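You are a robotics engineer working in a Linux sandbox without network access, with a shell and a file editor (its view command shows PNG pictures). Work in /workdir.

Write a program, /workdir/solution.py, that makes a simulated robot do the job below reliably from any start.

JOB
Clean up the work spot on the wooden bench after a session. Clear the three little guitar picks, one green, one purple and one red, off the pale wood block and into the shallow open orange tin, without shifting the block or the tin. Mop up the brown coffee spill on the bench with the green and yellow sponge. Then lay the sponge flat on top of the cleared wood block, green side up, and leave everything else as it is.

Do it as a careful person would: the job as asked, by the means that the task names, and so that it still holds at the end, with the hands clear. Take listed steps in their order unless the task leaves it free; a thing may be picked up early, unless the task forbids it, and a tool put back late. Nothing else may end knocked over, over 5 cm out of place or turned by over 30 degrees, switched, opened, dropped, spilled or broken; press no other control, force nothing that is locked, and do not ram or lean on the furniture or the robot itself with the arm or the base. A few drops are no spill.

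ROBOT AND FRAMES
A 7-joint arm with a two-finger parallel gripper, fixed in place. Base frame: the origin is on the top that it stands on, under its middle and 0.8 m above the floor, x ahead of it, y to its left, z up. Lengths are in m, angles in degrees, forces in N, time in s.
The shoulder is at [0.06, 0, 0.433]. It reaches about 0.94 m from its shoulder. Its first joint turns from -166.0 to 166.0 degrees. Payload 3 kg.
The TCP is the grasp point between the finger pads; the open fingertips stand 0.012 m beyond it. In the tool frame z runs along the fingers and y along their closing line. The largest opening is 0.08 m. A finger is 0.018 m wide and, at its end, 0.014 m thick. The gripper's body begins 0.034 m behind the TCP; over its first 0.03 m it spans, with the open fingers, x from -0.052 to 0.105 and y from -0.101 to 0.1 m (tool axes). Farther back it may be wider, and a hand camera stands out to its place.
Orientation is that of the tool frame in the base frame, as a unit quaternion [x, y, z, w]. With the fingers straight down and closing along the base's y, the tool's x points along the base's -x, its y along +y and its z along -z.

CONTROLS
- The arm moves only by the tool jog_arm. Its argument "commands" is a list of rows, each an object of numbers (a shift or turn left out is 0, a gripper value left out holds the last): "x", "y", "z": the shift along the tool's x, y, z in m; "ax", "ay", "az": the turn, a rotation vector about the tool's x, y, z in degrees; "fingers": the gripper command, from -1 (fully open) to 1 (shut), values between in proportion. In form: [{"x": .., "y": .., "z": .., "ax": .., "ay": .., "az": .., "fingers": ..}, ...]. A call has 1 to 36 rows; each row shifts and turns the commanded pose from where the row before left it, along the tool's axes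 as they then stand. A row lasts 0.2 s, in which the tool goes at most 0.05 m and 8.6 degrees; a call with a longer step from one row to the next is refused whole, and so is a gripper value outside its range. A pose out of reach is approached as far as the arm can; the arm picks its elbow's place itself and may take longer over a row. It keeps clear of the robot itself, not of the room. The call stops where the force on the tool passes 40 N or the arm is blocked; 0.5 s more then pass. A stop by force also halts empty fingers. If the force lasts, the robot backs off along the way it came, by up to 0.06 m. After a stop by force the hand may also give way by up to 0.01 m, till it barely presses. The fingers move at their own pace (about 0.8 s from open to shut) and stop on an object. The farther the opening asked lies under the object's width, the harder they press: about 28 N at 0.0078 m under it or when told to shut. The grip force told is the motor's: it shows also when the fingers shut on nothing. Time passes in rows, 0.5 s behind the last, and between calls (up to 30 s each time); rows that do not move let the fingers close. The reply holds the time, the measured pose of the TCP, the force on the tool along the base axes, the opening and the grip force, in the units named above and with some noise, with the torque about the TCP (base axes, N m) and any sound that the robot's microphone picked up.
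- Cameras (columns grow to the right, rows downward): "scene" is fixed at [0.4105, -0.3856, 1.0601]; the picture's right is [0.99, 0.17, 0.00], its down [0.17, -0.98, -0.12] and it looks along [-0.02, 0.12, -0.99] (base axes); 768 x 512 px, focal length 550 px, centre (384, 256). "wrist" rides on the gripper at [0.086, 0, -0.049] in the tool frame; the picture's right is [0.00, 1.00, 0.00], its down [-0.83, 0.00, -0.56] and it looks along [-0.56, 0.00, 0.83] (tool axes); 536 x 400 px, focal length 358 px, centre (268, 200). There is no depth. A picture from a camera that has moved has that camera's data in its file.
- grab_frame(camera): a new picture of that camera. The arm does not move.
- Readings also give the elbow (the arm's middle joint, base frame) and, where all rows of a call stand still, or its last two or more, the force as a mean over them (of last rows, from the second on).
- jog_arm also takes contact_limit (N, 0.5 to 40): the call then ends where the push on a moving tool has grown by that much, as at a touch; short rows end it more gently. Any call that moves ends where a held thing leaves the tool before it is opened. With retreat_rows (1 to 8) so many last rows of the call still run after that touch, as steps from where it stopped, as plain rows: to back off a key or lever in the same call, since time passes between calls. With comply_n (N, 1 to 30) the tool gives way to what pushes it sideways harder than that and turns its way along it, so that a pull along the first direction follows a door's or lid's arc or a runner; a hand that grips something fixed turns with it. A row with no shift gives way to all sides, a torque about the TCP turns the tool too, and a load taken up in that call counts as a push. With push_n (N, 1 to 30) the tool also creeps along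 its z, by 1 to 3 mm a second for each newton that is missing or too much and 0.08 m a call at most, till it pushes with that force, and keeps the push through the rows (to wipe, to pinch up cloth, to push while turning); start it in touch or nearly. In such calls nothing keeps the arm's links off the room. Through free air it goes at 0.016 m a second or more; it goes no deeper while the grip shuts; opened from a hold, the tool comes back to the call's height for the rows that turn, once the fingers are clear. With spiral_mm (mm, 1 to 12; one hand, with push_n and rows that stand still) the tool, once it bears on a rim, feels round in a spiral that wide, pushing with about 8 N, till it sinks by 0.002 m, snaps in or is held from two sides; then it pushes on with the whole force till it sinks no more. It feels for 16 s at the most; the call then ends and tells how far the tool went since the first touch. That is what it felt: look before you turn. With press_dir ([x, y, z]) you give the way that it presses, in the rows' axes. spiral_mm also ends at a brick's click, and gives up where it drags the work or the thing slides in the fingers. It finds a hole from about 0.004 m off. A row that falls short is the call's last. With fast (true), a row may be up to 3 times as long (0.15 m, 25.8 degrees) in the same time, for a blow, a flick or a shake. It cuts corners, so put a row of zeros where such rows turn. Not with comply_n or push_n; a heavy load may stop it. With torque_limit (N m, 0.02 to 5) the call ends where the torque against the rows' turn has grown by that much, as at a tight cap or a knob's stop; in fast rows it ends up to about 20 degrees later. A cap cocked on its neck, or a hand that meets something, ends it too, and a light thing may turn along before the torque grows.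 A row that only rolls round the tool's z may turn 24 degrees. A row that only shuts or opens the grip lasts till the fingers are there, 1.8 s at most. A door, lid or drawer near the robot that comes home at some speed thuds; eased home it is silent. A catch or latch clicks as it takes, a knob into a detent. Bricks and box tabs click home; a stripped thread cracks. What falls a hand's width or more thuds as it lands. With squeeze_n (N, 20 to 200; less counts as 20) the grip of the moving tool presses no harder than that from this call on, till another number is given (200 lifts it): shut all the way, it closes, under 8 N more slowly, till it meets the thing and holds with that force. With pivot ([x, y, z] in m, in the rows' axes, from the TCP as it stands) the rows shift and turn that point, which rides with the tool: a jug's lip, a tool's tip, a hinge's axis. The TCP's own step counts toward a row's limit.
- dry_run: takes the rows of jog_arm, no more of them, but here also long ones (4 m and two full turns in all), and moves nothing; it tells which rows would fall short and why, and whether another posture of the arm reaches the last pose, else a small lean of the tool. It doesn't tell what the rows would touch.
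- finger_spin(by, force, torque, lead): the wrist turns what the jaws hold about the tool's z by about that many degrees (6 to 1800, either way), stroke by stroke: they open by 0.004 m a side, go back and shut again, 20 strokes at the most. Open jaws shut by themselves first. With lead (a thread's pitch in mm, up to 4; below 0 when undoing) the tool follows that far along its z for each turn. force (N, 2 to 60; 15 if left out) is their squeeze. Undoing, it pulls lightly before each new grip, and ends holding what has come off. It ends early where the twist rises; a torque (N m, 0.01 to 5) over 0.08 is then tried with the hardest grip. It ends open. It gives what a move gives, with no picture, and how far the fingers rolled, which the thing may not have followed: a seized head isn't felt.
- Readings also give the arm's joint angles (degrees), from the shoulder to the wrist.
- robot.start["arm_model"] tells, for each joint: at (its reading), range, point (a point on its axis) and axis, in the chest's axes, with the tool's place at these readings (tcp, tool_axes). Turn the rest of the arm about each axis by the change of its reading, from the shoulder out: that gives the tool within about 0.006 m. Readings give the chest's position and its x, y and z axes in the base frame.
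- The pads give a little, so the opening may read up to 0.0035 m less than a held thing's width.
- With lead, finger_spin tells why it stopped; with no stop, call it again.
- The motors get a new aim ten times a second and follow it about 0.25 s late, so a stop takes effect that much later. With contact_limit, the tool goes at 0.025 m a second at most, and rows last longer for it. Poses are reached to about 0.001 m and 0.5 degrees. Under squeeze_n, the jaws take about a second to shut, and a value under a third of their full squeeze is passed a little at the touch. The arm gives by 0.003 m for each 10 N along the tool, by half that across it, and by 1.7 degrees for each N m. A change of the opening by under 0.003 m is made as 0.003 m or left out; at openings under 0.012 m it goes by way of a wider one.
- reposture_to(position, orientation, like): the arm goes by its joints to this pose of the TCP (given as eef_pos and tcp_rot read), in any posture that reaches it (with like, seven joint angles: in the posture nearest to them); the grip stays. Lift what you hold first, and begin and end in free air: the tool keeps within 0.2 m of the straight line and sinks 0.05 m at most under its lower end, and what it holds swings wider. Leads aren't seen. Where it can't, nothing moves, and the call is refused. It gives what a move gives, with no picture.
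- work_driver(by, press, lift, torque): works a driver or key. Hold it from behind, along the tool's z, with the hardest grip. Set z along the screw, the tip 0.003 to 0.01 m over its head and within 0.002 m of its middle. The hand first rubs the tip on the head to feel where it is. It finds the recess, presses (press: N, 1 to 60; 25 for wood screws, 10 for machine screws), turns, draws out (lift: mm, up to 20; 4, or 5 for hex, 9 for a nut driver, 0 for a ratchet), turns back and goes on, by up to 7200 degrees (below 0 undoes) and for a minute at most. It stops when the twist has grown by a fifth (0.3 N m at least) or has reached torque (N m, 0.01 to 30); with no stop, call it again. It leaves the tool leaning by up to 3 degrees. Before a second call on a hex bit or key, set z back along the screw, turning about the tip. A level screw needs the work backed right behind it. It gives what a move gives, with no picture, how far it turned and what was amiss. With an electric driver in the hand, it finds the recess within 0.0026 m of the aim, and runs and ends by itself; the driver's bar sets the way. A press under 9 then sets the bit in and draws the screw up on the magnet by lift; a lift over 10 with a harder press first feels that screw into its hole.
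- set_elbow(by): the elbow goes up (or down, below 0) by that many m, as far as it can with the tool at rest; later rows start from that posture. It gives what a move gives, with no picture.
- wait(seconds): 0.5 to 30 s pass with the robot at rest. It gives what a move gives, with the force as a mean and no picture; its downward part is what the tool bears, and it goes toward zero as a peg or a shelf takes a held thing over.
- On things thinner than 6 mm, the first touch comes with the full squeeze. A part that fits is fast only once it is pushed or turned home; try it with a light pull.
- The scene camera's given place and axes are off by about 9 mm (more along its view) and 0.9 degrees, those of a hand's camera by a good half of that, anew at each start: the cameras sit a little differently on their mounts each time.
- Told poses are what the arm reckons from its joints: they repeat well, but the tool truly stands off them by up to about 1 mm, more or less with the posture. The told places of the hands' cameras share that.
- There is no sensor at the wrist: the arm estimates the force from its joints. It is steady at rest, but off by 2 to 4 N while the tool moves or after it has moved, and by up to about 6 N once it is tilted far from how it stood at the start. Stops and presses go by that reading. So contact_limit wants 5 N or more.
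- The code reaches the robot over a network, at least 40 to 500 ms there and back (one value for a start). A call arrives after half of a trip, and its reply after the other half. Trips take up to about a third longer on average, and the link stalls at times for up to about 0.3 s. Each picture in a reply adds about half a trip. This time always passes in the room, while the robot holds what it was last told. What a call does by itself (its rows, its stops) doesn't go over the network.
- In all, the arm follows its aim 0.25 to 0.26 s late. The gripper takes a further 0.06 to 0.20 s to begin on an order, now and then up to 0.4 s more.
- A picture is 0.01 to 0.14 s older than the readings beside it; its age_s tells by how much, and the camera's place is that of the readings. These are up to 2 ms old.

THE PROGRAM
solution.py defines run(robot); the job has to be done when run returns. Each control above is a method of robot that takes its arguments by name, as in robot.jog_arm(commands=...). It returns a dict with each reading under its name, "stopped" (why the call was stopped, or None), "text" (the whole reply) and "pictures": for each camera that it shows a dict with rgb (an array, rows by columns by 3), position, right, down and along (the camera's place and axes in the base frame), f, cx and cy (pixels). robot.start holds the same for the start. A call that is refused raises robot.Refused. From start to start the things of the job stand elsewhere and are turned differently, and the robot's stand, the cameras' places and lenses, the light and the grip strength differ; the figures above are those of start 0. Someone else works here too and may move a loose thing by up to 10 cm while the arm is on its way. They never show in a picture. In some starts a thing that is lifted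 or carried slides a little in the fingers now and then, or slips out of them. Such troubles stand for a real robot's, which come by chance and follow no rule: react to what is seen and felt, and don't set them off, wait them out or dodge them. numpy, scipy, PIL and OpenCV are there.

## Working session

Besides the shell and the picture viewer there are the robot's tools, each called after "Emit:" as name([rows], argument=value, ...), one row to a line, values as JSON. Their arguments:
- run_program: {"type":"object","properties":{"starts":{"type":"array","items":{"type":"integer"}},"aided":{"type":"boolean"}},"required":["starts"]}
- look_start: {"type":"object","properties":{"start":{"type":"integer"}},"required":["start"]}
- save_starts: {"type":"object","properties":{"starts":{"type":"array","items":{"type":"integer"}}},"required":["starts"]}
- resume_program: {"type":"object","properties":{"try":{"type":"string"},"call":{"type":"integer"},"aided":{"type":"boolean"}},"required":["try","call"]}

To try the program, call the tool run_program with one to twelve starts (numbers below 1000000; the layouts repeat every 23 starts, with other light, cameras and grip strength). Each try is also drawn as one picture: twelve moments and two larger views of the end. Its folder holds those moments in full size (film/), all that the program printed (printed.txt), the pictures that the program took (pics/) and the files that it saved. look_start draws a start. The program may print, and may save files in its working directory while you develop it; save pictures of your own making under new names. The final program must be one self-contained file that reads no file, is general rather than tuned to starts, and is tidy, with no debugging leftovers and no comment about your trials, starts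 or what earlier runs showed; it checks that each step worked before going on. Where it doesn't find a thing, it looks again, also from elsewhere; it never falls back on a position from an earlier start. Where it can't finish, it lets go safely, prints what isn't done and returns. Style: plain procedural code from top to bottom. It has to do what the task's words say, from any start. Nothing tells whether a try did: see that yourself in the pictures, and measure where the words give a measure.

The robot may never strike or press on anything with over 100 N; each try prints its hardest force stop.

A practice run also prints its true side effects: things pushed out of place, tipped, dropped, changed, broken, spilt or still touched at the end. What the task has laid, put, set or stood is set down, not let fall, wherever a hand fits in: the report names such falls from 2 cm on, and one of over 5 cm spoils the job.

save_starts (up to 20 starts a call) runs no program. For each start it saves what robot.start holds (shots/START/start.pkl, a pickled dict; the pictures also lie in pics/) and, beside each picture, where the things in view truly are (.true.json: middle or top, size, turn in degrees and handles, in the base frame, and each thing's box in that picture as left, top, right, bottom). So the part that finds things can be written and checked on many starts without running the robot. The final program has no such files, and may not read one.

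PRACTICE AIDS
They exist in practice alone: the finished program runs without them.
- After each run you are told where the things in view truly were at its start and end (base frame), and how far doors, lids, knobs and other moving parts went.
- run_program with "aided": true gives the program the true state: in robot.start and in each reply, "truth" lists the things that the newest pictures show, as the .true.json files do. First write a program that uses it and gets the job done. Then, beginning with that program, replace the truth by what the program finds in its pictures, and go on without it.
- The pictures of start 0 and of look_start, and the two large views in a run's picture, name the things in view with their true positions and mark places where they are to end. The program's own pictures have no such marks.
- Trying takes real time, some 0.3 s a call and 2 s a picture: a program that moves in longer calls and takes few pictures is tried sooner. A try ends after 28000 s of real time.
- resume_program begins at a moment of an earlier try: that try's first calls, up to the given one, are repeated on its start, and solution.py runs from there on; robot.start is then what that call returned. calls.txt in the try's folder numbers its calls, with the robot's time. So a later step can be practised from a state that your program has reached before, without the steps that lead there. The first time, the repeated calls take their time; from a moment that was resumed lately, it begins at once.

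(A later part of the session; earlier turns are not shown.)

```bash
cd /workdir/work; wc -l p1_head.py p2_see.py p3_move.py p4_job.py; cat p1_head.py; cat p3_move.py
```

```text
   66 p1_head.py
  422 p2_see.py
  441 p3_move.py
  766 p4_job.py
 1695 total
"""Put three guitar picks into a tin, mop up a spill and lay the sponge on the wood block.

Lengths are in m and angles in degrees, in the robot's base frame; the bench top is z = 0.
"""
import itertools
import re

import cv2
import numpy as np
from scipy import ndimage
from scipy.optimize import least_squares
from scipy.spatial.transform import Rotation

# The things of the job: length, width, height.
BLOCK = (0.160, 0.060, 0.045)
TIN = (0.095, 0.078, 0.020)
SPONGE = (0.090, 0.060, 0.032)
BLOCK_FACE = (0.155, 0.055, 0.045)      # the block up to its rounded edges
SCOURER = 0.007                         # thickness of the sponge's green layer
TIN_FLOOR = 0.004
TIN_WALL = 0.003
PICK_THICKNESS = 0.0015
PICK_NARROWEST = 0.0244                 # across one of its long flanks
PICK_OUTLINE = 0.001 * np.array([(0, -17.45), (7.25, -9.6), (13, 4.05), (10.9, 10.05),
                                 (0, 12.55), (-10.9, 10.05), (-13, 4.05), (-7.25, -9.6)])
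PICK_COLOURS = ("green", "purple", "red")
WOOD_TINT = np.array([0.21, 0.27])      # log(red / green) and log(green / blue)
FAINT_EDGES, CLEAR_EDGES = 6.0, 8.3     # scores that confirm the block's place, and that show it

# The robot.
SHOULDER = np.array([0.06, 0.0, 0.433])
UPPER_ARM, FOREARM = 0.3266, 0.3928
UPPER_ARM_KINK, FOREARM_KINK = 14.63, 12.13     # by which they slant, as the elbow is set off
WRIST_BACK, WRIST_ASIDE = 0.207, 0.088  # from the TCP to the middle of the wrist
FINGERTIP = 0.0123                      # beyond the TCP
OPEN = 0.08
CAMERA_AHEAD, CAMERA_ABOVE = 0.086, 0.049
FINGER_ROW, FINGER_GAP = 308, slice(150, 385)   # where the fingers show to the hand's camera
SLIP = "held thing left"
STAND = (0.358, 0.358, 0.10)            # the plate that the arm is bolted to
STAND_PLACE = {"xy": np.array([-0.031, 0.036]), "yaw": 0.0, "z": 0.0}

# The shelf that runs along the back of the bench.
SHELF_DISTANCE, SHELF_HEIGHT = 0.39, 0.43   # from the arm's first joint, and over the bench

# How the work is done.
HIGH = 0.28                             # a height of the TCP that clears all on the bench
DRAWN_IN = 0.31                         # a radius at which the arm can turn freely
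# Heights over the tin's floor, pitches and rolls at which a pick may be let go.
PLAIN_RELEASES = ((0.002, 0.009, 0.017), (0, -12, 15, 25, 35), (0,))
CRAMPED_RELEASES = ((0.009, 0.017, 0.026, 0.034), (-35, -25, 15, 30, 45), (0, -12, 12))
TIPPING_HEIGHT = 0.008                  # at which a pick on its edge is looked for and pushed
SPONGE_HOLD = 0.024                     # the TCP's height over the sponge's underside
SPONGE_SQUEEZED = 0.034
SPONGE_PITCHES = (0, 15, 25, -12)
MAP_CORNER, MAP_CELL, MAP_COUNT = np.array([-0.5, -1.0]), 0.01, (200, 160)
MAP_LEVELS = (0.0, 0.015, 0.03, 0.045, 0.06, 0.08, 0.10, 0.13, 0.17, 0.23)
BERTH = 2                               # cells of the map to keep free around other things


class Unfinished(Exception):
    """A step can't be completed."""


class Blocked(Unfinished):
    """The arm has met something on its way."""


# ---------------------------------------------------------------- the arm's reach and room
# A pose is [x, y, z, yaw, pitch, roll]. Yaw is the heading of the hand's camera side. Pitch lifts
# that side, so that the fingers point towards it. Roll leans them along their closing line.

def make_poses(xy, z, yaw, pitch=0.0, roll=0.0):
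    xy = np.asarray(xy, float)
    return np.stack(np.broadcast_arrays(xy[..., 0], xy[..., 1], z, yaw, pitch, roll), -1)


def tool_axes(poses):
    angles = np.reshape(poses, (-1, 6))[:, 3:] * (1, -1, -1) + (0, 0, 180)
    axes = Rotation.from_euler("ZYX", angles, degrees=True).as_matrix()
    return axes.reshape(np.shape(poses)[:-1] + (3, 3))


def shifted(poses, by):
    return poses + (*by, 0, 0, 0, 0)


def raised(poses, by):
    return poses + (0, 0, by, 0, 0, 0)


def to_polar(poses):
    """Bearing and radius about the first joint, height, twist of the wrist, pitch and roll."""
    polar = np.array(poses, float)
    polar[..., 0], polar[..., 1] = heading(poses[..., :2] - SHOULDER[:2]), distance(poses, SHOULDER)
    polar[..., 3] = (poses[..., 3] - polar[..., 0] - 45) % 360 + 45
    return polar


def from_polar(polar):
    poses = np.array(polar, float)
    poses[..., :2] = SHOULDER[:2] + polar[..., 1:2] * towards(polar[..., 0])
    poses[..., 3] += polar[..., 0]
    return poses


def corner_angle(side, other_side, opposite):
    cosine = (side ** 2 + other_side ** 2 - opposite ** 2) / (2 * side * other_side)
    return np.degrees(np.arccos(np.clip(cosine, -1, 1)))


def lean_of(twist, pitch, roll):
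    """How far the fingers point away from the first joint, round it, and down."""
    twist, pitch, roll = np.radians(twist), np.radians(pitch), np.radians(roll)
    ahead, beside = np.sin(pitch) * np.cos(roll), np.sin(roll)
    return (ahead * np.cos(twist) + beside * np.sin(twist),
            ahead * np.sin(twist) - beside * np.cos(twist), np.cos(pitch) * np.cos(roll))


def arm_shape(radius, z, twist, pitch, roll):
    """With the elbow upright: the wrist's radius and span from the shoulder, and joints 2, 4, 6."""
    out, aside, level = lean_of(twist, pitch, roll)
    offset = WRIST_ASIDE / np.sqrt(1 - out ** 2)
    back = WRIST_BACK - offset * out
    wrist_out = np.hypot(radius - offset - back * out, back * aside)
    wrist_up = z + back * level - SHOULDER[2]
    span = np.hypot(wrist_out, wrist_up)
    at_shoulder = corner_angle(UPPER_ARM, span, FOREARM)
    second = np.degrees(np.arctan2(wrist_out, wrist_up)) - at_shoulder - UPPER_ARM_KINK
    fourth = at_shoulder + corner_angle(FOREARM, span, UPPER_ARM) + UPPER_ARM_KINK + FOREARM_KINK
    sixth = 180 - second - fourth - np.degrees(np.arctan2(out, level))
    return wrist_out, span, second, fourth, sixth


def radius_works(job, bearing, radius, z, twist, pitch, roll):
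    """Whether the arm's joints stay within their limits, and the arm clear of the shelf."""
    wrist_out, span, second, _, sixth = arm_shape(radius, z, twist, pitch, roll)
    works = (span > 0.23) & (span < 0.712) & (second < 97) & (sixth > -31) & (radius > 0.16)
    if job["along_bench"] is None:
        return works
    # The last joint's housing stands over the hand, and the forearm ends to the left of the wrist.
    housing = radius - WRIST_BACK * lean_of(twist, pitch, roll)[0]
    along, across = np.moveaxis(towards(bearing - job["along_bench"]), -1, 0)
    sideways = np.maximum(np.abs(housing * across), np.abs(wrist_out * across + 0.09 * along))
    return works & ((sideways + 0.06 < SHELF_DISTANCE) | (z + WRIST_BACK + 0.1 < SHELF_HEIGHT))


def reachable(job, poses):
    bearing, radius, z, twist, pitch, roll = np.moveaxis(to_polar(poses), -1, 0)
    aside = np.degrees(np.arcsin(np.abs(lean_of(twist, pitch, roll)[1])))
    return (radius_works(job, bearing, radius, z, twist, pitch, roll) & (twist > 75) & (twist < 378)
            & (aside <= np.interp(radius, (0.3, 0.45), (13, 30))))


def into_reach(job, polar):
    """Polar poses, each moved in or out as little as it takes to be reachable."""
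    bearing, radius, *rest = polar.T[..., None]
    radii = np.hstack([radius, np.tile(np.arange(0.16, 0.9, 0.002), (len(polar), 1))])
    works = radius_works(job, bearing, radii, *rest)
    nearest = np.where(works, np.abs(radii - radius), 9).argmin(1)
    return np.column_stack([bearing, radii[np.arange(len(polar)), nearest], *rest])


def above(job, pose, by):
    """The reachable pose that is that much higher."""
    return from_polar(into_reach(job, to_polar(raised(pose, by)[None])))[0]


def body_points():
    """The gripper's body, its camera and the wrist above them, in the tool's axes."""
    return np.vstack([box_points((-0.028, 0.028), (-0.101, 0.101), (-0.066, -0.034)),
                      box_points((-0.052, 0.036), (-0.04, 0.04), (-0.066, -0.034)),
                      box_points((0.06, 0.108), (-0.022, 0.022), (-0.082, -0.034)),
                      box_points((-0.055, 0.055), (-0.06, 0.06), (-0.2, -0.1), spacing=0.04)])


def finger_points(opening):
    one = box_points((-0.009, 0.009), (opening / 2, opening / 2 + 0.014), (0.0, FINGERTIP),
                     spacing=0.007)
    return np.vstack([one, one * (1, -1, 1)])


def finger_roots(opening):
    one = box_points((-0.0105, 0.0105), (opening / 2, opening / 2 + 0.024), (-0.03, -0.03),
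                     spacing=0.008)
    return np.vstack([one, one * (1, -1, 1)])


def place_points(poses, points):
    return poses[:, None, :3] + points @ tool_axes(poses).transpose(0, 2, 1)


def known_boxes(job):
    boxes = {"stand": (STAND_PLACE, STAND), "block": (job["block"], BLOCK),
             "tin": (job["tin"], TIN), "sponge": (job["sponge"], SPONGE)}
    return {name: box for name, box in boxes.items() if box[0] is not None}


def map_cells():
    return MAP_CORNER + grid(np.arange(MAP_COUNT[1]), np.arange(MAP_COUNT[0])) * MAP_CELL


def note_free_space(job, view):
    """Lower the map of heights wherever the view looks through to the bare bench."""
    bare = bare_wood(dict(view, shown=view["shown"] & ~view.get("arm", np.False_)))
    cells, heights = map_cells(), job["heights"]
    for level in MAP_LEVELS:
        free = sample(view, bare, at_height(cells, level))
        heights[free] = np.minimum(heights[free], level)


def doubtful_heights(job):
    """How high things may stand at each cell of the map and near it, leaving out the known ones."""
    cells, heights = map_cells(), job["heights"].copy()
    for thing, size in known_boxes(job).values():
        heights[outside(thing, size, cells) < 0.02] = 0.0
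    if job["spill"] is not None:
        heights[distance(cells, job["spill"]["xy"]) < job["spill"]["length"] / 2 + 0.015] = 0.0
    heights = heights.reshape(MAP_COUNT)
    return np.dstack([heights, ndimage.maximum_filter(heights, 2 * job["berth"] + 1)])


def clashes(job, poses, points, margin, ignore=()):
    """For each pose: whether the tool's points meet a known thing, and their risk with others."""
    heights, hits, risks = doubtful_heights(job), [], []
    for start in range(0, len(poses), 500):
        placed = place_points(poses[start:start + 500], points)
        hit = np.zeros(placed.shape[:2], bool)
        for name, (thing, size) in known_boxes(job).items():
            if name not in ignore:
                low = placed[..., 2] < thing["z"] + size[2] + margin * 0.6
                hit[low] |= outside(thing, size, placed[low]) < margin
        cell = np.round((placed[..., :2] - MAP_CORNER) / MAP_CELL).astype(int)
        cell = np.clip(cell, 0, np.array(MAP_COUNT[::-1]) - 1)
        depth = heights[cell[..., 1], cell[..., 0]] - np.maximum(placed[..., 2:], 0)
        hits.append(hit.any(1))
        risks.append(np.clip(depth / 0.01, 0, 1).sum((1, 2)))
    return np.concatenate(hits), np.concatenate(risks)


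def rate_poses(job, poses, lower_parts, ignore=(), lift=0.035, margin=0.005):
    """The cost of working at each pose; infinite if it's out of reach or a thing is in the way."""
    costs = np.full(len(poses), np.inf)
    index = np.flatnonzero(reachable(job, poses) & reachable(job, raised(poses, lift)))
    if len(index):
        body_hit, body_risk = clashes(job, poses[index], body_points(), 1.6 * margin, ("sponge",))
        lower_hit, lower_risk = clashes(job, poses[index], lower_parts, margin, ignore)
        costs[index] = np.where(body_hit | lower_hit, np.inf, np.sqrt(body_risk + lower_risk))
    return costs


def turning_cost(job, poses):
    return np.abs(to_polar(poses)[..., 3] - to_polar(job["pose"])[3]) / 200


# ---------------------------------------------------------------- moving

def is_gripping(job):
    return job["reading"]["gripper_force"] > 2.0


def take_reading(job, reading):
    """Note the tool's pose, and the place at which the fingers lose what they hold."""
    rotation = Rotation.from_quat(reading["tcp_rot"])
    yaw, down, over = rotation.as_euler("ZYX", degrees=True)
    job["reading"] = reading
    job["pose"] = np.array([*reading["eef_pos"], yaw, -down, wrap(180 - over)])
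    if job["held"] is not None and not is_gripping(job):
        job["held"], job["left_at"] = None, job["pose"][:2].copy()
    return reading


def is_at(job, pose, higher):
    """Whether the tool is at the pose, or no more than that much over it."""
    return distance(job["pose"], pose) < 0.005 and job["pose"][2] < pose[2] + higher


def set_opening(job, opening):
    job["opening"] = opening
    take_reading(job, job["robot"].jog_arm(commands=[{"fingers": float(1 - 2 * opening / OPEN)}]))


def make_rows(job, path, step):
    """Rows from the measured pose through the path, and for each the pose that it heads for."""
    position, axes, rows, aims = job["pose"][:3], tool_axes(job["pose"]), [], []
    for aim, pose in enumerate(path):
        turn = Rotation.from_matrix(axes.T @ tool_axes(pose)).as_rotvec(degrees=True)
        shift = pose[:3] - position
        count = max(1, int(np.ceil(max(np.linalg.norm(shift) / step, np.linalg.norm(turn) / 8.4))))
        for _ in range(count):
            values = (*(shift / count) @ axes, *turn / count)
            rows.append(dict(zip(("x", "y", "z", "ax", "ay", "az"), map(float, values))))
            aims.append(aim)
            axes = axes @ Rotation.from_rotvec(turn / count, degrees=True).as_matrix()
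        position = pose[:3]
    return rows, aims


def follow(job, path, step=0.045, **touch):
    """Move the tool through the poses; returns why it stopped short, or None."""
    for _ in range(12):
        rows, aims = make_rows(job, path, step)
        for first in range(0, len(rows), 36):
            reading = job["robot"].jog_arm(commands=rows[first:first + 36], **touch)
            stopped = take_reading(job, reading)["stopped"]
            if stopped:
                break
        # A call also stops where a held thing is lost, or just shifts in the fingers.
        if not stopped or SLIP not in stopped or touch and not is_gripping(job):
            break
        row = re.search(r"row (\d+)", stopped)
        path = path[aims[min(first + int(row.group(1)) if row else first, len(aims) - 1)]:]
    return stopped


def give_way(job, start):
    """Go back to where a stopped move began, and keep a wider berth from now on."""
    follow(job, [start], step=0.025)
    job["berth"] += 1
    raise Blocked("the arm met something on its way")


def move(job, path, step=0.045):
    """Move through free air."""
    start = job["pose"]
    if len(path) and follow(job, path, step):
        give_way(job, start)


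def hop(job, pose):
    """Go by the joints to a pose near by, and so keep the elbow upright and the wrist unwound."""
    bearing, radius, z, twist, pitch, roll = to_polar(pose)
    _, _, second, fourth, sixth = arm_shape(radius, z, twist, pitch, roll)
    posture = np.array([bearing, second, 0, fourth, 0, sixth, 180 - twist])
    start, orientation = job["pose"], Rotation.from_matrix(tool_axes(pose)).as_quat()
    for _ in range(8):
        try:
            reading = job["robot"].reposture_to(
                position=pose[:3].tolist(), orientation=orientation.tolist(), like=posture.tolist())
        except job["robot"].Refused:
            return move(job, [pose])
        stopped = take_reading(job, reading)["stopped"]
        if not stopped:
            return
        if SLIP not in stopped:
            break
    give_way(job, start)


def touch_down(job, pose, lowest, step):
    """Lower the tool from the pose till it touches; tells whether it did."""
    bottom = raised(pose, lowest - pose[2])
    stopped = follow(job, [pose, bottom], step, contact_limit=5)
    return bool(stopped) and SLIP not in stopped


def rise(job, by):
    move(job, [above(job, job["pose"], by)], step=0.025)


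def route(job, goal, cruise):
    """Three legs of poses: up to the cruising height, round the first joint, down to the goal."""
    stops = to_polar(np.array([job["pose"], job["pose"], goal, goal]))
    stops[1:3, 2] = cruise
    if abs(stops[3, 3] - stops[0, 3]) > 30:
        stops[1:3, 4:] = 0.0
    stops[1:3] = into_reach(job, stops[1:3])
    legs = []
    for one, other in zip(stops, stops[1:]):
        bearing, radius, z, twist, pitch, roll = other - one
        length = np.linalg.norm([np.radians(bearing) * max(one[1], other[1]), radius, z])
        turn = max(np.linalg.norm([bearing + twist, pitch, roll]), abs(twist) / 1.5)
        count = int(np.ceil(max(length / 0.04, turn / 8) - 0.03))
        legs.append(from_polar(into_reach(job, np.linspace(one, other, count + 1)[1:])))
    return legs


def carried_points(job):
    fingers = finger_points(job["opening"])
    return fingers if job["held"] is None else np.vstack([fingers, job["held"]["points"]])


def travel(job, goal):
    """Go to the pose on the lowest route that is seen to be clear."""
    lowest = max(job["pose"][2], goal[2])
    heights = [lowest, *np.arange(lowest + 0.025, HIGH, 0.03), max(lowest, HIGH)]
    points = np.vstack([body_points(), carried_points(job)])
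    points = np.vstack([points, points + (0, 0, 0.012)])
    routes, costs = [route(job, goal, height) for height in heights], []
    for height, legs in zip(heights, routes):
        hit, risk = clashes(job, np.vstack([*legs, goal]), points, 0.01)
        costs.append(50 * hit.sum() + risk.sum() + (height - lowest) / 0.05)
    up, across, down = routes[int(np.argmin(costs))]
    move(job, up)
    for pose in across[::-4][::-1]:
        hop(job, pose)
    move(job, down)


def swing_to(job, bearing, radius, twist=180):
    """Go to a place high over the bench, turning about the first joint at the smaller radius."""
    start = to_polar(job["pose"])
    corner = (start[0], radius) if radius < start[1] else (bearing, start[1])
    for place, turned in ((corner, start[3]), ((bearing, radius), twist)):
        travel(job, from_polar(make_poses(place, HIGH, turned)))


# ---------------------------------------------------------------- looking

def wrist_view(job, picture):
    """The view of the hand's camera, without the fingers and what they hold."""
    view, top = remount(make_view(picture), job["mount"]), FINGER_ROW
    if job["held"] is not None:
        held = place_points(job["pose"][None], job["held"]["points"] + (0.008, 0, 0))
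        top = int(np.clip(to_pixels(view, held)[..., 1].min(), 80, top))
    view["shown"][top:] = False
    if job["opening"] == OPEN:
        view["shown"][top:, FINGER_GAP] = True
    return view


def scene_view(job, picture, reading):
    """The view of the fixed camera, with a generous mask of the arm."""
    view, tcp = make_view(picture), np.array(reading["eef_pos"])
    joints = [at_height(SHOULDER, STAND[2]), SHOULDER, reading["elbow"],
              tcp + (0, 0, WRIST_BACK), tcp + (0, 0, 0.05)]
    arm = np.zeros(view["shown"].shape, np.uint8)
    for point in np.vstack([np.linspace(one, other, 10) for one, other in zip(joints, joints[1:])]):
        depth = max((point - view["eye"]) @ view["axes"][2], 0.05)
        middle = np.clip(to_pixels(view, point), -5000, 5000).astype(int)
        cv2.circle(arm, tuple(map(int, middle)), int(view["f"] * 0.13 / depth), 1, -1)
    return dict(view, eye=view["eye"] + job["scene_shift"], arm=arm > 0)


def look(job, camera="wrist"):
    picture = job["robot"].grab_frame(camera=camera)["pictures"][camera]
    if camera == "wrist":
        view = wrist_view(job, picture)
    else:
        view = scene_view(job, picture, job["reading"])
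    if job["calibrated"]:
        note_free_space(job, view)
    return view


def look_at(job, xy, level, height, twists=None, slant=32.0):
    """A picture of a place by the hand's camera, from that high over its level if there is room."""
    if twists is None:
        twists = np.append(np.arange(90, 361, 15), np.clip(to_polar(job["pose"])[3], 80, 370))
    heights = np.arange(height, max(height, HIGH - level) + 0.02, 0.04)
    twists, heights = grid(twists, heights if job["calibrated"] else [height]).T
    yaws, drops = heading(xy - SHOULDER[:2]) + twists, heights + CAMERA_ABOVE
    places = xy + (drops * np.tan(np.radians(slant)) - CAMERA_AHEAD)[:, None] * towards(yaws)
    polar = into_reach(job, to_polar(make_poses(places, level + heights, yaws)))
    polar[:, 3] = np.clip(polar[:, 3], 78, 375)
    poses = from_polar(polar)
    sight = poses[:, :2] + CAMERA_AHEAD * towards(poses[:, 3]) - xy
    ahead, aside = (np.degrees(np.arctan2((sight * towards(poses[:, 3] + turn)).sum(1), drops))
                    for turn in (0, 90))
    hit, risk = clashes(job, poses, np.vstack([body_points(), carried_points(job)]), 0.01)
    costs = np.minimum(((ahead - slant) / 8) ** 2 + (aside / 20) ** 2, 25)
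    costs += 50 * hit + 2 * risk * job["calibrated"] + (heights - height) / 0.02
    travel(job, poses[np.argmin(costs + turning_cost(job, poses))])
    return look(job)


def far_views(job, last_seen):
    """Views to search in, each taken when it is asked for: ever more of the bench."""
    if last_seen is not None:
        yield look_at(job, last_seen, 0.0, 0.24)
    yield look(job, "scene")
    middle = heading(job["scene_middle"] - SHOULDER[:2])
    for bearing in np.clip((middle - 75, middle + 75), -100, 100):
        swing_to(job, bearing, DRAWN_IN)
        yield look(job, "scene")
    for twist, turns in ((180, (60, 20, -20, -60)), (360, (-50, 0, 50))):
        for bearing in np.clip(middle + np.array(turns), -100, 100):
            swing_to(job, bearing, DRAWN_IN, twist)
            yield look(job)


def look_closely(job, see, thing):
    """The thing as seen whole and from near by, with that view; None if it isn't there."""
    for height in (0.13, 0.15, 0.19):
        view = look_at(job, thing["xy"], thing["z"], height)
        aim, thing = thing["xy"], see(view)
        if thing is None:
            return None
        if not thing["cut"] and distance(thing["xy"], aim) < 0.04:
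            break
    return dict(thing, view=view)


def find(job, name, see):
    """Find a thing anew: where it was last seen, else by searching the bench."""
    last = job[name]
    found = look_closely(job, see, last) if last is not None else None
    if found is None:
        for view in far_views(job, last["xy"] if last is not None else None):
            glimpse = see(view)
            found = look_closely(job, see, dict(glimpse, z=0.0)) if glimpse is not None else None
            if found is not None:
                break
        else:
            raise Unfinished(f"the {name} wasn't found")
    job[name] = found
    return found
```

```bash
cd /workdir/work; cat p4_job.py | head -480
```

```text
# ---------------------------------------------------------------- the block and the cameras

def pick_clusters(view):
    """Groups of differently coloured, pick-like patches that could share the block, best first."""
    picks = [pick for pick in see_picks(view, rough=True)
             if 0.2 < distance(pick["xy"], SHOULDER) < 0.9]
    clusters = []
    for pick in picks:
        near = [other for other in picks[::-1] if distance(other["xy"], pick["xy"]) < 0.085]
        members = list({other["colour"]: other for other in near}.values())
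        clusters.append({"xy": np.mean([member["xy"] for member in members], 0), "picks": members,
                         "score": sum(2 - member["misfit"] for member in members)})
    clusters.sort(key=lambda cluster: -cluster["score"])
    return [cluster for index, cluster in enumerate(clusters) if cluster["score"] > 2.3
            and all(distance(cluster["xy"], other["xy"]) > 0.08 for other in clusters[:index])]


def match_picks(picks, others):
    """For each pick the same one among the others, or None; the two views may be a little off."""
    best, best_score = [None] * len(picks), 0.0
    for pick, other in itertools.product(picks, others):
        shift, matches, score = other["xy"] - pick["xy"], [], 0.0
        for one in picks:
            match = min(others, key=lambda near: distance(near["xy"], one["xy"] + shift))
            same = (distance(match["xy"], one["xy"] + shift) < 0.007
                    and abs(wrap(match["yaw"] - one["yaw"])) < 12)
            matches.append(match if same else None)
            score += same * (1 + 0.5 * (match["colour"] == one["colour"]))
        if score > best_score and np.linalg.norm(shift) < 0.03:
            best, best_score = matches, score
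    return best


def fit_mount(views, sightings):
    """The shift and turn of the hand's camera at which all views agree on the picks' places."""
    spread, level = np.array([0.005] * 3 + [0.009] * 3), BLOCK[2] + PICK_THICKNESS / 2
    tracks = list(zip(*(match_picks(max(sightings, key=len), picks) for picks in sightings)))

    def misses(mount):
        result = [[]]
        for track in tracks:
            places = np.array([to_plane(remount(view, mount), pick["pixel"], level)
                               for view, pick in zip(views, track) if pick is not None])
            if len(places) > 2:
                result.append((places - places.mean(0)).ravel() / 0.0003)
        return np.concatenate(result)

    def softened(mount):
        errors = misses(mount)
        return np.concatenate([mount / spread, errors / (1 + errors ** 2) ** 0.25])

    mount = least_squares(softened, np.zeros(6), x_scale=spread).x
    agreeing = np.abs(misses(mount)) < 2.5
    return mount if agreeing.sum() >= 8 and agreeing.mean() > 0.7 else None


def picks_on_block_level(view):
    return [pick for pick in see_picks(view)
            if pick["on_wood"] and BLOCK[2] / 2 < pick["z"] < BLOCK[2] + 0.025]


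def survey_block(job, xy):
    """Look at the picks from four sides, to set the hand's camera right and find the block."""
    views, sightings = [], []
    for twist, height in ((180, 0.16), (95, 0.12), (190, 0.075), (275, 0.12)):
        views.append(look_at(job, xy, BLOCK[2], height, twists=[twist]))
        sightings.append(picks_on_block_level(views[-1]))
        if not sightings[0]:
            return None
        if len(sightings[-1]) >= len(sightings[0]):
            xy = np.mean([pick["xy"] for pick in sightings[-1]], 0)
    mount = fit_mount(views, sightings)
    if mount is None:
        return None
    views = [remount(view, mount) for view in views]
    seen = [dict(pick, xy=to_plane(view, pick["pixel"], BLOCK[2]))
            for view, sighting in zip(views, sightings) for pick in sighting]
    picks = [pick for pick in seen
             if sum(distance(pick["xy"], other["xy"]) < 0.004 for other in seen) > 1]

    def under_picks(middles, yaw):
        return np.all([outside(dict(pick, yaw=yaw), BLOCK, middles) < 0 for pick in picks], 0)

    guess = {"xy": np.mean([pick["xy"] for pick in picks], 0), "yaw": 0.0, "z": 0.0}
    block = fit_block(views, guess, 0.075, 90, under_picks)
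    if block["score"] < FAINT_EDGES:
        return None
    job.update(mount=mount, block=block, along_bench=block["yaw"])
    return views, picks


def survey(job):
    """Find the block by the picks on it, and the other things roughly."""
    start = job["robot"].start
    start_view = scene_view(job, start["pictures"]["scene"], start)
    job["scene_middle"] = to_plane(start_view, start_view["centre"], 0.0)
    result = None
    for view in itertools.chain([start_view], far_views(job, None)):
        for cluster in pick_clusters(view)[:2]:
            swing_to(job, heading(cluster["xy"] - SHOULDER[:2]), distance(cluster["xy"], SHOULDER))
            result = survey_block(job, cluster["xy"])
            if result is not None:
                break
        if result is not None:
            break
    else:
        raise Unfinished("the picks weren't found")
    views, picks = result
    shifts = [pick["xy"] - glimpse["xy"] for pick in picks for glimpse in cluster["picks"]
              if pick["colour"] == glimpse["colour"]]
    if "arm" in view and shifts and np.linalg.norm(np.median(shifts, 0)) < 0.05:
        job["scene_shift"] = at_height(np.median(shifts, 0), 0.0)
    job["calibrated"] = True
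    start_view = scene_view(job, start["pictures"]["scene"], start)
    for view in [start_view, *views]:
        note_free_space(job, view)
    for view in (start_view, look(job, "scene")):
        for name, see in (("tin", see_tin), ("sponge", see_sponge), ("spill", see_spill)):
            thing = see(view)
            if thing is not None and job[name] is None:
                job[name] = dict(thing, z=0.0)


def find_block(job):
    """Find the cleared block anew by its edges; tells whether it was seen well."""
    block = job["block"]
    for slant in (32.0, 15.5, 15.5, 15.5) if job["held"] is None else (15.5, 15.5, 15.5):
        aim, across = block["xy"], block["yaw"] + 90 - heading(block["xy"] - SHOULDER[:2])
        # Crosswise in the picture, all of it fits into the strip that a held sponge leaves free.
        twists = sorted((across + np.array([0, 180]) - 45) % 360 + 45,
                        key=lambda twist: abs(twist - to_polar(job["pose"])[3]))
        views = [look_at(job, aim, BLOCK[2], 0.18, twists=[twist], slant=slant) for twist in twists]
        block = fit_block(views, block, 0.11, 45)
        needed = FAINT_EDGES if distance(block["xy"], job["block"]["xy"]) < 0.006 else CLEAR_EDGES
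        if distance(block["xy"], aim) < 0.015 and block["score"] > needed:
            job["block"] = block
            return True
    return False


# ---------------------------------------------------------------- the picks

def loose_picks(job, view, rough=False):
    """The picks outside the tin that the view shows, each on the block or on the bench."""
    picks = []
    for pick in see_picks(view, rough):
        on_block = to_plane(view, pick["pixel"], BLOCK[2] + PICK_THICKNESS / 2)
        on_bench = to_plane(view, pick["pixel"], PICK_THICKNESS / 2)
        if pick["z"] > BLOCK[2] / 2 and outside(job["block"], BLOCK, on_block) < 0.004:
            picks.append(dict(pick, xy=on_block, z=BLOCK[2]))
        elif (pick["on_wood"] or is_in_spill(job, on_bench)) and not is_in_tin(job, view, pick):
            if rough or abs(pick["z"]) < BLOCK[2] / 2:
                picks.append(dict(pick, xy=on_bench, z=0.0))
    return picks


def is_in_spill(job, xy):
    return job["spill"] is not None and distance(xy, job["spill"]["xy"]) < job["spill"]["length"]


def is_in_tin(job, view, pick):
    return outside(job["tin"], TIN, to_plane(view, pick["pixel"], TIN_FLOOR)) < 0


def tin_shows_all_picks(job):
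    """Look for the picks' colours in the tin, from several sides since they may glare."""
    tin = find(job, "tin", see_tin)
    views = (look_at(job, tin["xy"], 0.0, 0.12, twists=[twist]) for twist in (100, 190, 280))
    return any(colours_in_tin(view, tin) == set(PICK_COLOURS)
               for view in itertools.chain([tin["view"]], views))


def see_upright_picks(job, views):
    """Picks on their edges: thin, lone cross-sections through which the views see no wood."""
    span = np.arange(-0.36, 0.36, 0.0015)
    places = job["block"]["xy"] + grid(span, span)
    levels = np.where(outside(job["block"], BLOCK, places) < 0, BLOCK[2], 0.0)
    points = np.column_stack([places, levels + TIPPING_HEIGHT])
    shown = np.array([sample(view, view["shown"], points) for view in views])
    tints = np.array([sample(view, view["tint"], points) for view in views])
    tinted = shown & (np.linalg.norm(tints, axis=2) > 0.22)
    solid = tinted.sum(0) >= np.maximum(3, 0.75 * shown.sum(0))
    solid &= (outside(job["tin"], TIN, places) > 0.006) & (distance(places, SHOULDER) > 0.25)
    joined = ndimage.binary_dilation(solid.reshape(len(span), -1), iterations=4)
    labels, count = ndimage.label(joined)
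    found = []
    for label in range(1, count + 1):
        own = solid & (labels.ravel() == label)
        middle, sides, yaw = cv2.minAreaRect(np.float32(places[own] * 1000))
        tint = np.median(tints[:, own][tinted[:, own]], 0)
        coloured = np.linalg.norm(tint + WOOD_TINT) > 0.2 and pick_colour(tint) is not None
        if coloured and 10 < max(sides) < 34 and min(sides) < 11:
            found.append({"xy": np.array(middle) / 1000, "yaw": yaw + 90 * (sides[1] > sides[0]),
                          "z": levels[own].max(), "score": tinted[:, own].sum()})
    return sorted(found, key=lambda pick: -pick["score"])


def find_upright_pick(job, views):
    """A pick on its edge that the views hint at, and that close looks from all round confirm."""
    for glimpse in see_upright_picks(job, views)[:2]:
        close = [look_at(job, glimpse["xy"], glimpse["z"], 0.12, twists=[twist])
                 for twist in (360, 290, 225, 160, 95)]
        for pick in see_upright_picks(job, close):
            if distance(pick["xy"], glimpse["xy"]) < 0.008:
                return pick
    return None


def tip_over(job, pick):
    """Lay an upright pick flat by a push with the shut fingers; tells whether there was room."""
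    ways, yaws, offsets = grid(np.arange(0, 360, 30), np.arange(0, 360, 30), (0, -0.007, 0.007)).T
    ahead, aside = towards(pick["yaw"] + ways), towards(pick["yaw"] + ways + 90)
    strokes = [make_poses(pick["xy"] + aside * offsets[:, None] + ahead * along,
                          pick["z"] + TIPPING_HEIGHT + FINGERTIP, pick["yaw"] + yaws)
               for along in (-0.034, -0.015, 0.004)]
    fingers = np.vstack([finger_points(0.0), finger_roots(0.0)])
    costs = sum(rate_poses(job, poses, fingers, margin=0.002) for poses in strokes)
    costs += turning_cost(job, strokes[0]) + np.abs(offsets) / 0.005 - np.abs(wrap(ways, 180)) / 15
    # It should fall well onto the block, or well away from it.
    landing = outside(job["block"], BLOCK, pick["xy"] + 0.02 * ahead)
    costs += np.clip(landing if pick["z"] else -landing, -0.03, 0.03) / 0.01
    if np.isinf(costs.min()):
        return False
    start, _, end = (poses[np.argmin(costs)] for poses in strokes)
    travel(job, above(job, start, 0.05))
    set_opening(job, 0.0)
    if not touch_down(job, raised(start, 0.03), start[2], 0.005):
        follow(job, [end], step=0.005, contact_limit=6)
    rise(job, 0.05)
    set_opening(job, OPEN)
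    job["left_at"] = pick["xy"]
    return True


def confirm_picks(job, view, checked):
    """The picks that a closer look shows where the view gives a glimpse of one."""
    for glimpse in loose_picks(job, view, rough=True):
        xy = glimpse["xy"]
        tries = sum(distance(xy, old) < 0.03 for old in checked)
        if glimpse["misfit"] < 1.2 and distance(xy, job["block"]["xy"]) < 0.45 and tries < 2:
            checked.append(xy)
            picks = loose_picks(job, look_at(job, xy, glimpse["z"], 0.13))
            if picks:
                return picks
    return []


def search_picks(job):
    """Look for picks that have got astray: near the block and the tin first, then farther off."""
    find_block(job)
    for _ in range(3):
        spots = [spot for spot in (job["left_at"], job["block"]["xy"], job["tin"]["xy"])
                 if spot is not None]
        views, checked = [], []
        for twist, spot in itertools.product((180, 275, 95, 360), spots):
            views.append(look_at(job, spot, 0.0, 0.2, twists=[twist]))
            picks = confirm_picks(job, views[-1], checked)
            if picks:
                return picks
        upright = find_upright_pick(job, views)
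        if upright is None or not tip_over(job, upright):
            break
    for view in far_views(job, None):
        picks = confirm_picks(job, view, checked)
        if picks:
            return picks
    return []


def pinch_across(pick, yaw, offset):
    """The pose with this yaw at which the fingers would meet the pick, and its width there."""
    frame = {"xy": pick["xy"], "yaw": yaw}
    along, across = in_frame(frame, from_frame(pick, PICK_OUTLINE)).T
    touching = (across < across.min() + 0.0006, across > across.max() - 0.0006)
    middle = (np.mean([along[side].mean() for side in touching]) + offset,
              (across.min() + across.max()) / 2)
    return make_poses(from_frame(frame, middle), pick["z"] + FINGERTIP, yaw), np.ptp(across)


def rate_pinches(job, poses, on_bench):
    fingers = np.vstack([finger_points(0.032), finger_roots(0.032)])
    if not on_bench:
        return rate_poses(job, poses, fingers, ("block",), lift=0.006) / 2
    # With the fingertips on the bench, the gripper's body only just clears the block.
    roomy, tight = (rate_poses(job, poses, fingers, lift=0.006, margin=margin) / 2
                    for margin in (0.005, 0.001))
    hidden = outside(job["block"], BLOCK, poses[:, :2] + 0.04 * towards(poses[:, 3])) < 0.01
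    return np.minimum(roomy, tight + 2) + 6 * hidden


def plan_pinch(job, pick, picks):
    """The best way to take a pick by its edges: the pose, the pick's width there, and a cost."""
    on_bench = pick["z"] == 0
    neighbours = [from_frame(other, PICK_OUTLINE) for other in picks
                  if distance(other["xy"], pick["xy"]) > 0.006 and other["z"] == pick["z"]]
    if on_bench:
        neighbours += [corners(job["block"], BLOCK, 0.002), corners(job["tin"], TIN, 0.002)]
    failed = [yaw for xy, yaw in job["failed"] if distance(xy, pick["xy"]) < 0.012]
    options = []
    for yaw, offset in grid(pick["yaw"] + np.arange(1, 360, 2.0),
                            (0.0, -0.004, 0.004) if on_bench else (0.0,)):
        pose, width = pinch_across(pick, yaw, offset)
        tips = place_points(pose[None], finger_points(width + 0.007))[0]
        room = min((outside_outline(other, tips).min() for other in neighbours), default=1.0)
        # Parallel to one of its long flanks a pick sits firmest.
        skew = abs(wrap(yaw + 90 - pick["yaw"], 180))
        cost = np.interp(skew, (0, 23, 34, 60, 72, 90), (1.0, 0, 2.5, 4, 2.5, 2))
        cost += np.interp(room, (-0.01, 0, 0.002, 0.005), (30, 8, 2, 0)) + abs(offset) / 0.002
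        cost += sum(1.5 * (abs(wrap(yaw - old, period)) < 12)
                    for old in failed for period in (180, 360))
        if not on_bench:
            overhang = outside(job["block"], BLOCK, tips).reshape(2, -1).min(1).max()
            cost += np.interp(overhang, (-0.005, 0.002), (0, 1.5))
        options.append((pose, width, cost))
    poses, widths, costs = map(np.array, zip(*options))
    costs += turning_cost(job, poses) + pick["misfit"] + rate_pinches(job, poses, on_bench)
    best = np.argmin(costs)
    return poses[best], widths[best], costs[best]


def hover_over_pick(job, picks):
    """Bring the hand over the easiest pick; gives that pick as seen from there, or None."""
    pick = min(picks, key=lambda pick: plan_pinch(job, pick, picks)[2])
    for looks in range(5):
        pose, width, cost = plan_pinch(job, pick, picks)
        if np.isinf(cost):
            raise Unfinished("the fingers can't get at a pick")
        hover = above(job, pose, 0.05)
        turn = abs(wrap(hover[3] - job["pose"][3]))
        if looks and distance(hover, job["pose"]) < 0.008 and turn < 10:
            return dict(pick, pinch=pose, width=width)
        travel(job, hover)
        picks = loose_picks(job, look(job))
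        if not picks:
            break
        seen = min(picks, key=lambda other: distance(other["xy"], pick["xy"]))
        misread = (distance(seen["xy"], pick["xy"]) < 0.005 and seen["misfit"] > pick["misfit"]
                   and abs(wrap(seen["yaw"] - pick["yaw"])) > 12)
        pick = pick if misread else seen
    job["failed"].append((pick["xy"], pose[3]))
    return None


def take_pick(job, pick):
    """Pinch the pick by its edges, with the fingertips on what it lies on, and lift it."""
    pose, width = pick["pinch"], pick["width"]
    set_opening(job, width + 0.007)
    move(job, [raised(pose, 0.007)], step=0.015)
    touched = touch_down(job, raised(pose, 0.006), pose[2] - 0.005, 0.001)
    if touched and job["pose"][2] > pose[2] + 0.0008:
        touched = touch_down(job, raised(pose, job["pose"][2] - pose[2]), pose[2] - 0.005, 0.001)
    if touched and is_at(job, pose, 0.003):
        # A hard squeeze would make the pick jump out, so the fingers stop just under its width.
        set_opening(job, (width if width > 0.026 else PICK_NARROWEST) - 0.0034)
        if job["reading"]["gripper_force"] < 5 and width > 0.026:
            set_opening(job, PICK_NARROWEST - 0.0034)
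    if is_gripping(job):
        outline = at_height(from_frame(pick, PICK_OUTLINE), pick["z"])
        job["held"] = {"points": (outline - pose[:3]) @ tool_axes(pose), "from": pose}
    else:
        # A fingertip that has ridden up on the pick would flip it by opening there.
        rise(job, 0.004)
        set_opening(job, width + 0.007)
    rise(job, 0.03)
    if job["held"] is None:
        job["failed"].append((pick["xy"], pose[3]))


def plan_release(job):
    """Where to let go of the held pick: low in the tin, and beside the others if it can be."""
    tin = job["tin"]
    parts = np.vstack([job["held"]["points"], finger_points(job["opening"] + 0.011)])
    for falls, pitches, rolls in (PLAIN_RELEASES, CRAMPED_RELEASES):
        along, across, fall, turn, pitch, roll = grid(
            np.linspace(-0.028, 0.028, 9), np.linspace(-0.021, 0.021, 7), falls,
            np.arange(0, 360, 15), pitches, rolls).T
        places = from_frame(tin, np.column_stack([along, across]))
        poses = make_poses(places, 0.0, tin["yaw"] + turn, pitch, roll)
        placed = place_points(poses, parts)
        poses[:, 2] = TIN_FLOOR + fall - placed[..., 2].min(1)
        # The pick has to be within the walls, and so have the fingers where they pass the rim.
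        bound = placed[..., 2] + poses[:, 2:3] < TIN[2] + 0.004
        bound[:, :len(PICK_OUTLINE)] = True
        room = np.where(bound, -outside(tin, TIN, placed), 1).min(1) - TIN_WALL
        costs = np.abs(pitch) / 12 + np.abs(roll) / 8 + fall / 0.005 + turning_cost(job, poses)
        costs += np.interp(room, (0.002, 0.007), (2, 0))
        costs += np.interp(distance(poses, tin["xy"]), (0, 0.025), (0.5, 0))
        for spot in job["delivered"]:
            costs += np.interp(distance(poses, tin["xy"] + spot), (0.005, 0.03), (2.5, 0))
        fitting = np.flatnonzero(room > 0.002)
        for index in np.array_split(fitting[np.argsort(costs[fitting])], 8):
            totals = costs[index] + rate_poses(job, poses[index], parts, ("tin",), lift=0.025)
            if np.isfinite(totals).any():
                return poses[index[np.argmin(totals)]]
    raise Unfinished("the hand can't get into the tin")


def put_pick(job):
    """Set the held pick down in the tin, and see that the tin has stayed under it."""
    for _ in range(4):
        tin = find(job, "tin", see_tin)
        if job["held"] is None:
            return
        pose = plan_release(job)
        travel(job, raised(pose, 0.06))
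        if job["held"] is None:
            return
        seen = see_tin(look(job))
        if seen is not None and distance(seen["xy"], tin["xy"]) > 0.012:
            job["tin"] = seen
            continue
        touch_down(job, raised(pose, 0.059), pose[2], 0.005)
        released = job["held"] is not None and is_at(job, pose, 0.006)
        if released:
            set_opening(job, job["opening"] + 0.011)
        elif job["held"] is not None:
            job["berth"] += 1
        rise(job, 0.025)
        rise(job, 0.035)
        if released:
            set_opening(job, OPEN)
            tin = find(job, "tin", see_tin)
            if outside(tin, TIN, pose) < 0 and not lies_beside_tin(job):
                job["delivered"].append(pose[:2] - tin["xy"])
        if job["held"] is None:
            return
    raise Unfinished("the pick can't be set down in the tin")


def lies_beside_tin(job):
    return any(pick["z"] == 0 and outside(job["tin"], TIN, pick["xy"]) < 0.03
               for pick in loose_picks(job, job["tin"]["view"]))


def clear_picks(job):
    """Take the picks to the tin one by one; tells whether all are known to be in it."""
    find(job, "tin", see_tin)
    for _ in range(16):
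        if job["opening"] < OPEN:
            set_opening(job, OPEN)
        picks = loose_picks(job, look_at(job, job["block"]["xy"], BLOCK[2], 0.12))
        if not picks and (len(job["delivered"]) >= len(PICK_COLOURS) or tin_shows_all_picks(job)):
            return True
        picks = picks or search_picks(job)
        if not picks:
            return False
        pick = hover_over_pick(job, picks)
        if pick is not None:
            take_pick(job, pick)
        if job["held"] is not None:
            put_pick(job)
    raise Unfinished("a pick won't stay in the fingers")


# ---------------------------------------------------------------- the sponge

def sponge_points(sponge, pose):
    """The sponge in the axes of a tool that holds it at this pose."""
    length, width, height = SPONGE
    points = box_points((-length / 2, length / 2), (-width / 2, width / 2), (0, height),
                        spacing=0.015)
    points = np.column_stack([from_frame(sponge, points[:, :2]), sponge["z"] + points[:, 2]])
    return (points - pose[:3]) @ tool_axes(pose)


def held_sponge_points(pitch):
    """The same for a sponge that is held at its middle, with this pitch."""
    sponge = {"xy": np.zeros(2), "yaw": 0.0, "z": 0.0}
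    return sponge_points(sponge, make_poses(sponge["xy"], SPONGE_HOLD, 0.0, pitch))


def plan_grasp(job, sponge, pitch_costs):
    """The best pose to hold a sponge across its width, with one of these pitches, and its cost."""
    turns, pitches = grid((0, 180), list(pitch_costs)).T
    poses = make_poses(sponge["xy"], sponge["z"] + SPONGE_HOLD, sponge["yaw"] + turns, pitches)
    costs = rate_poses(job, poses, finger_points(OPEN), ("sponge",)) + turning_cost(job, poses)
    costs += [pitch_costs[pitch] for pitch in pitches]
    return poses[np.argmin(costs)], costs.min()
```

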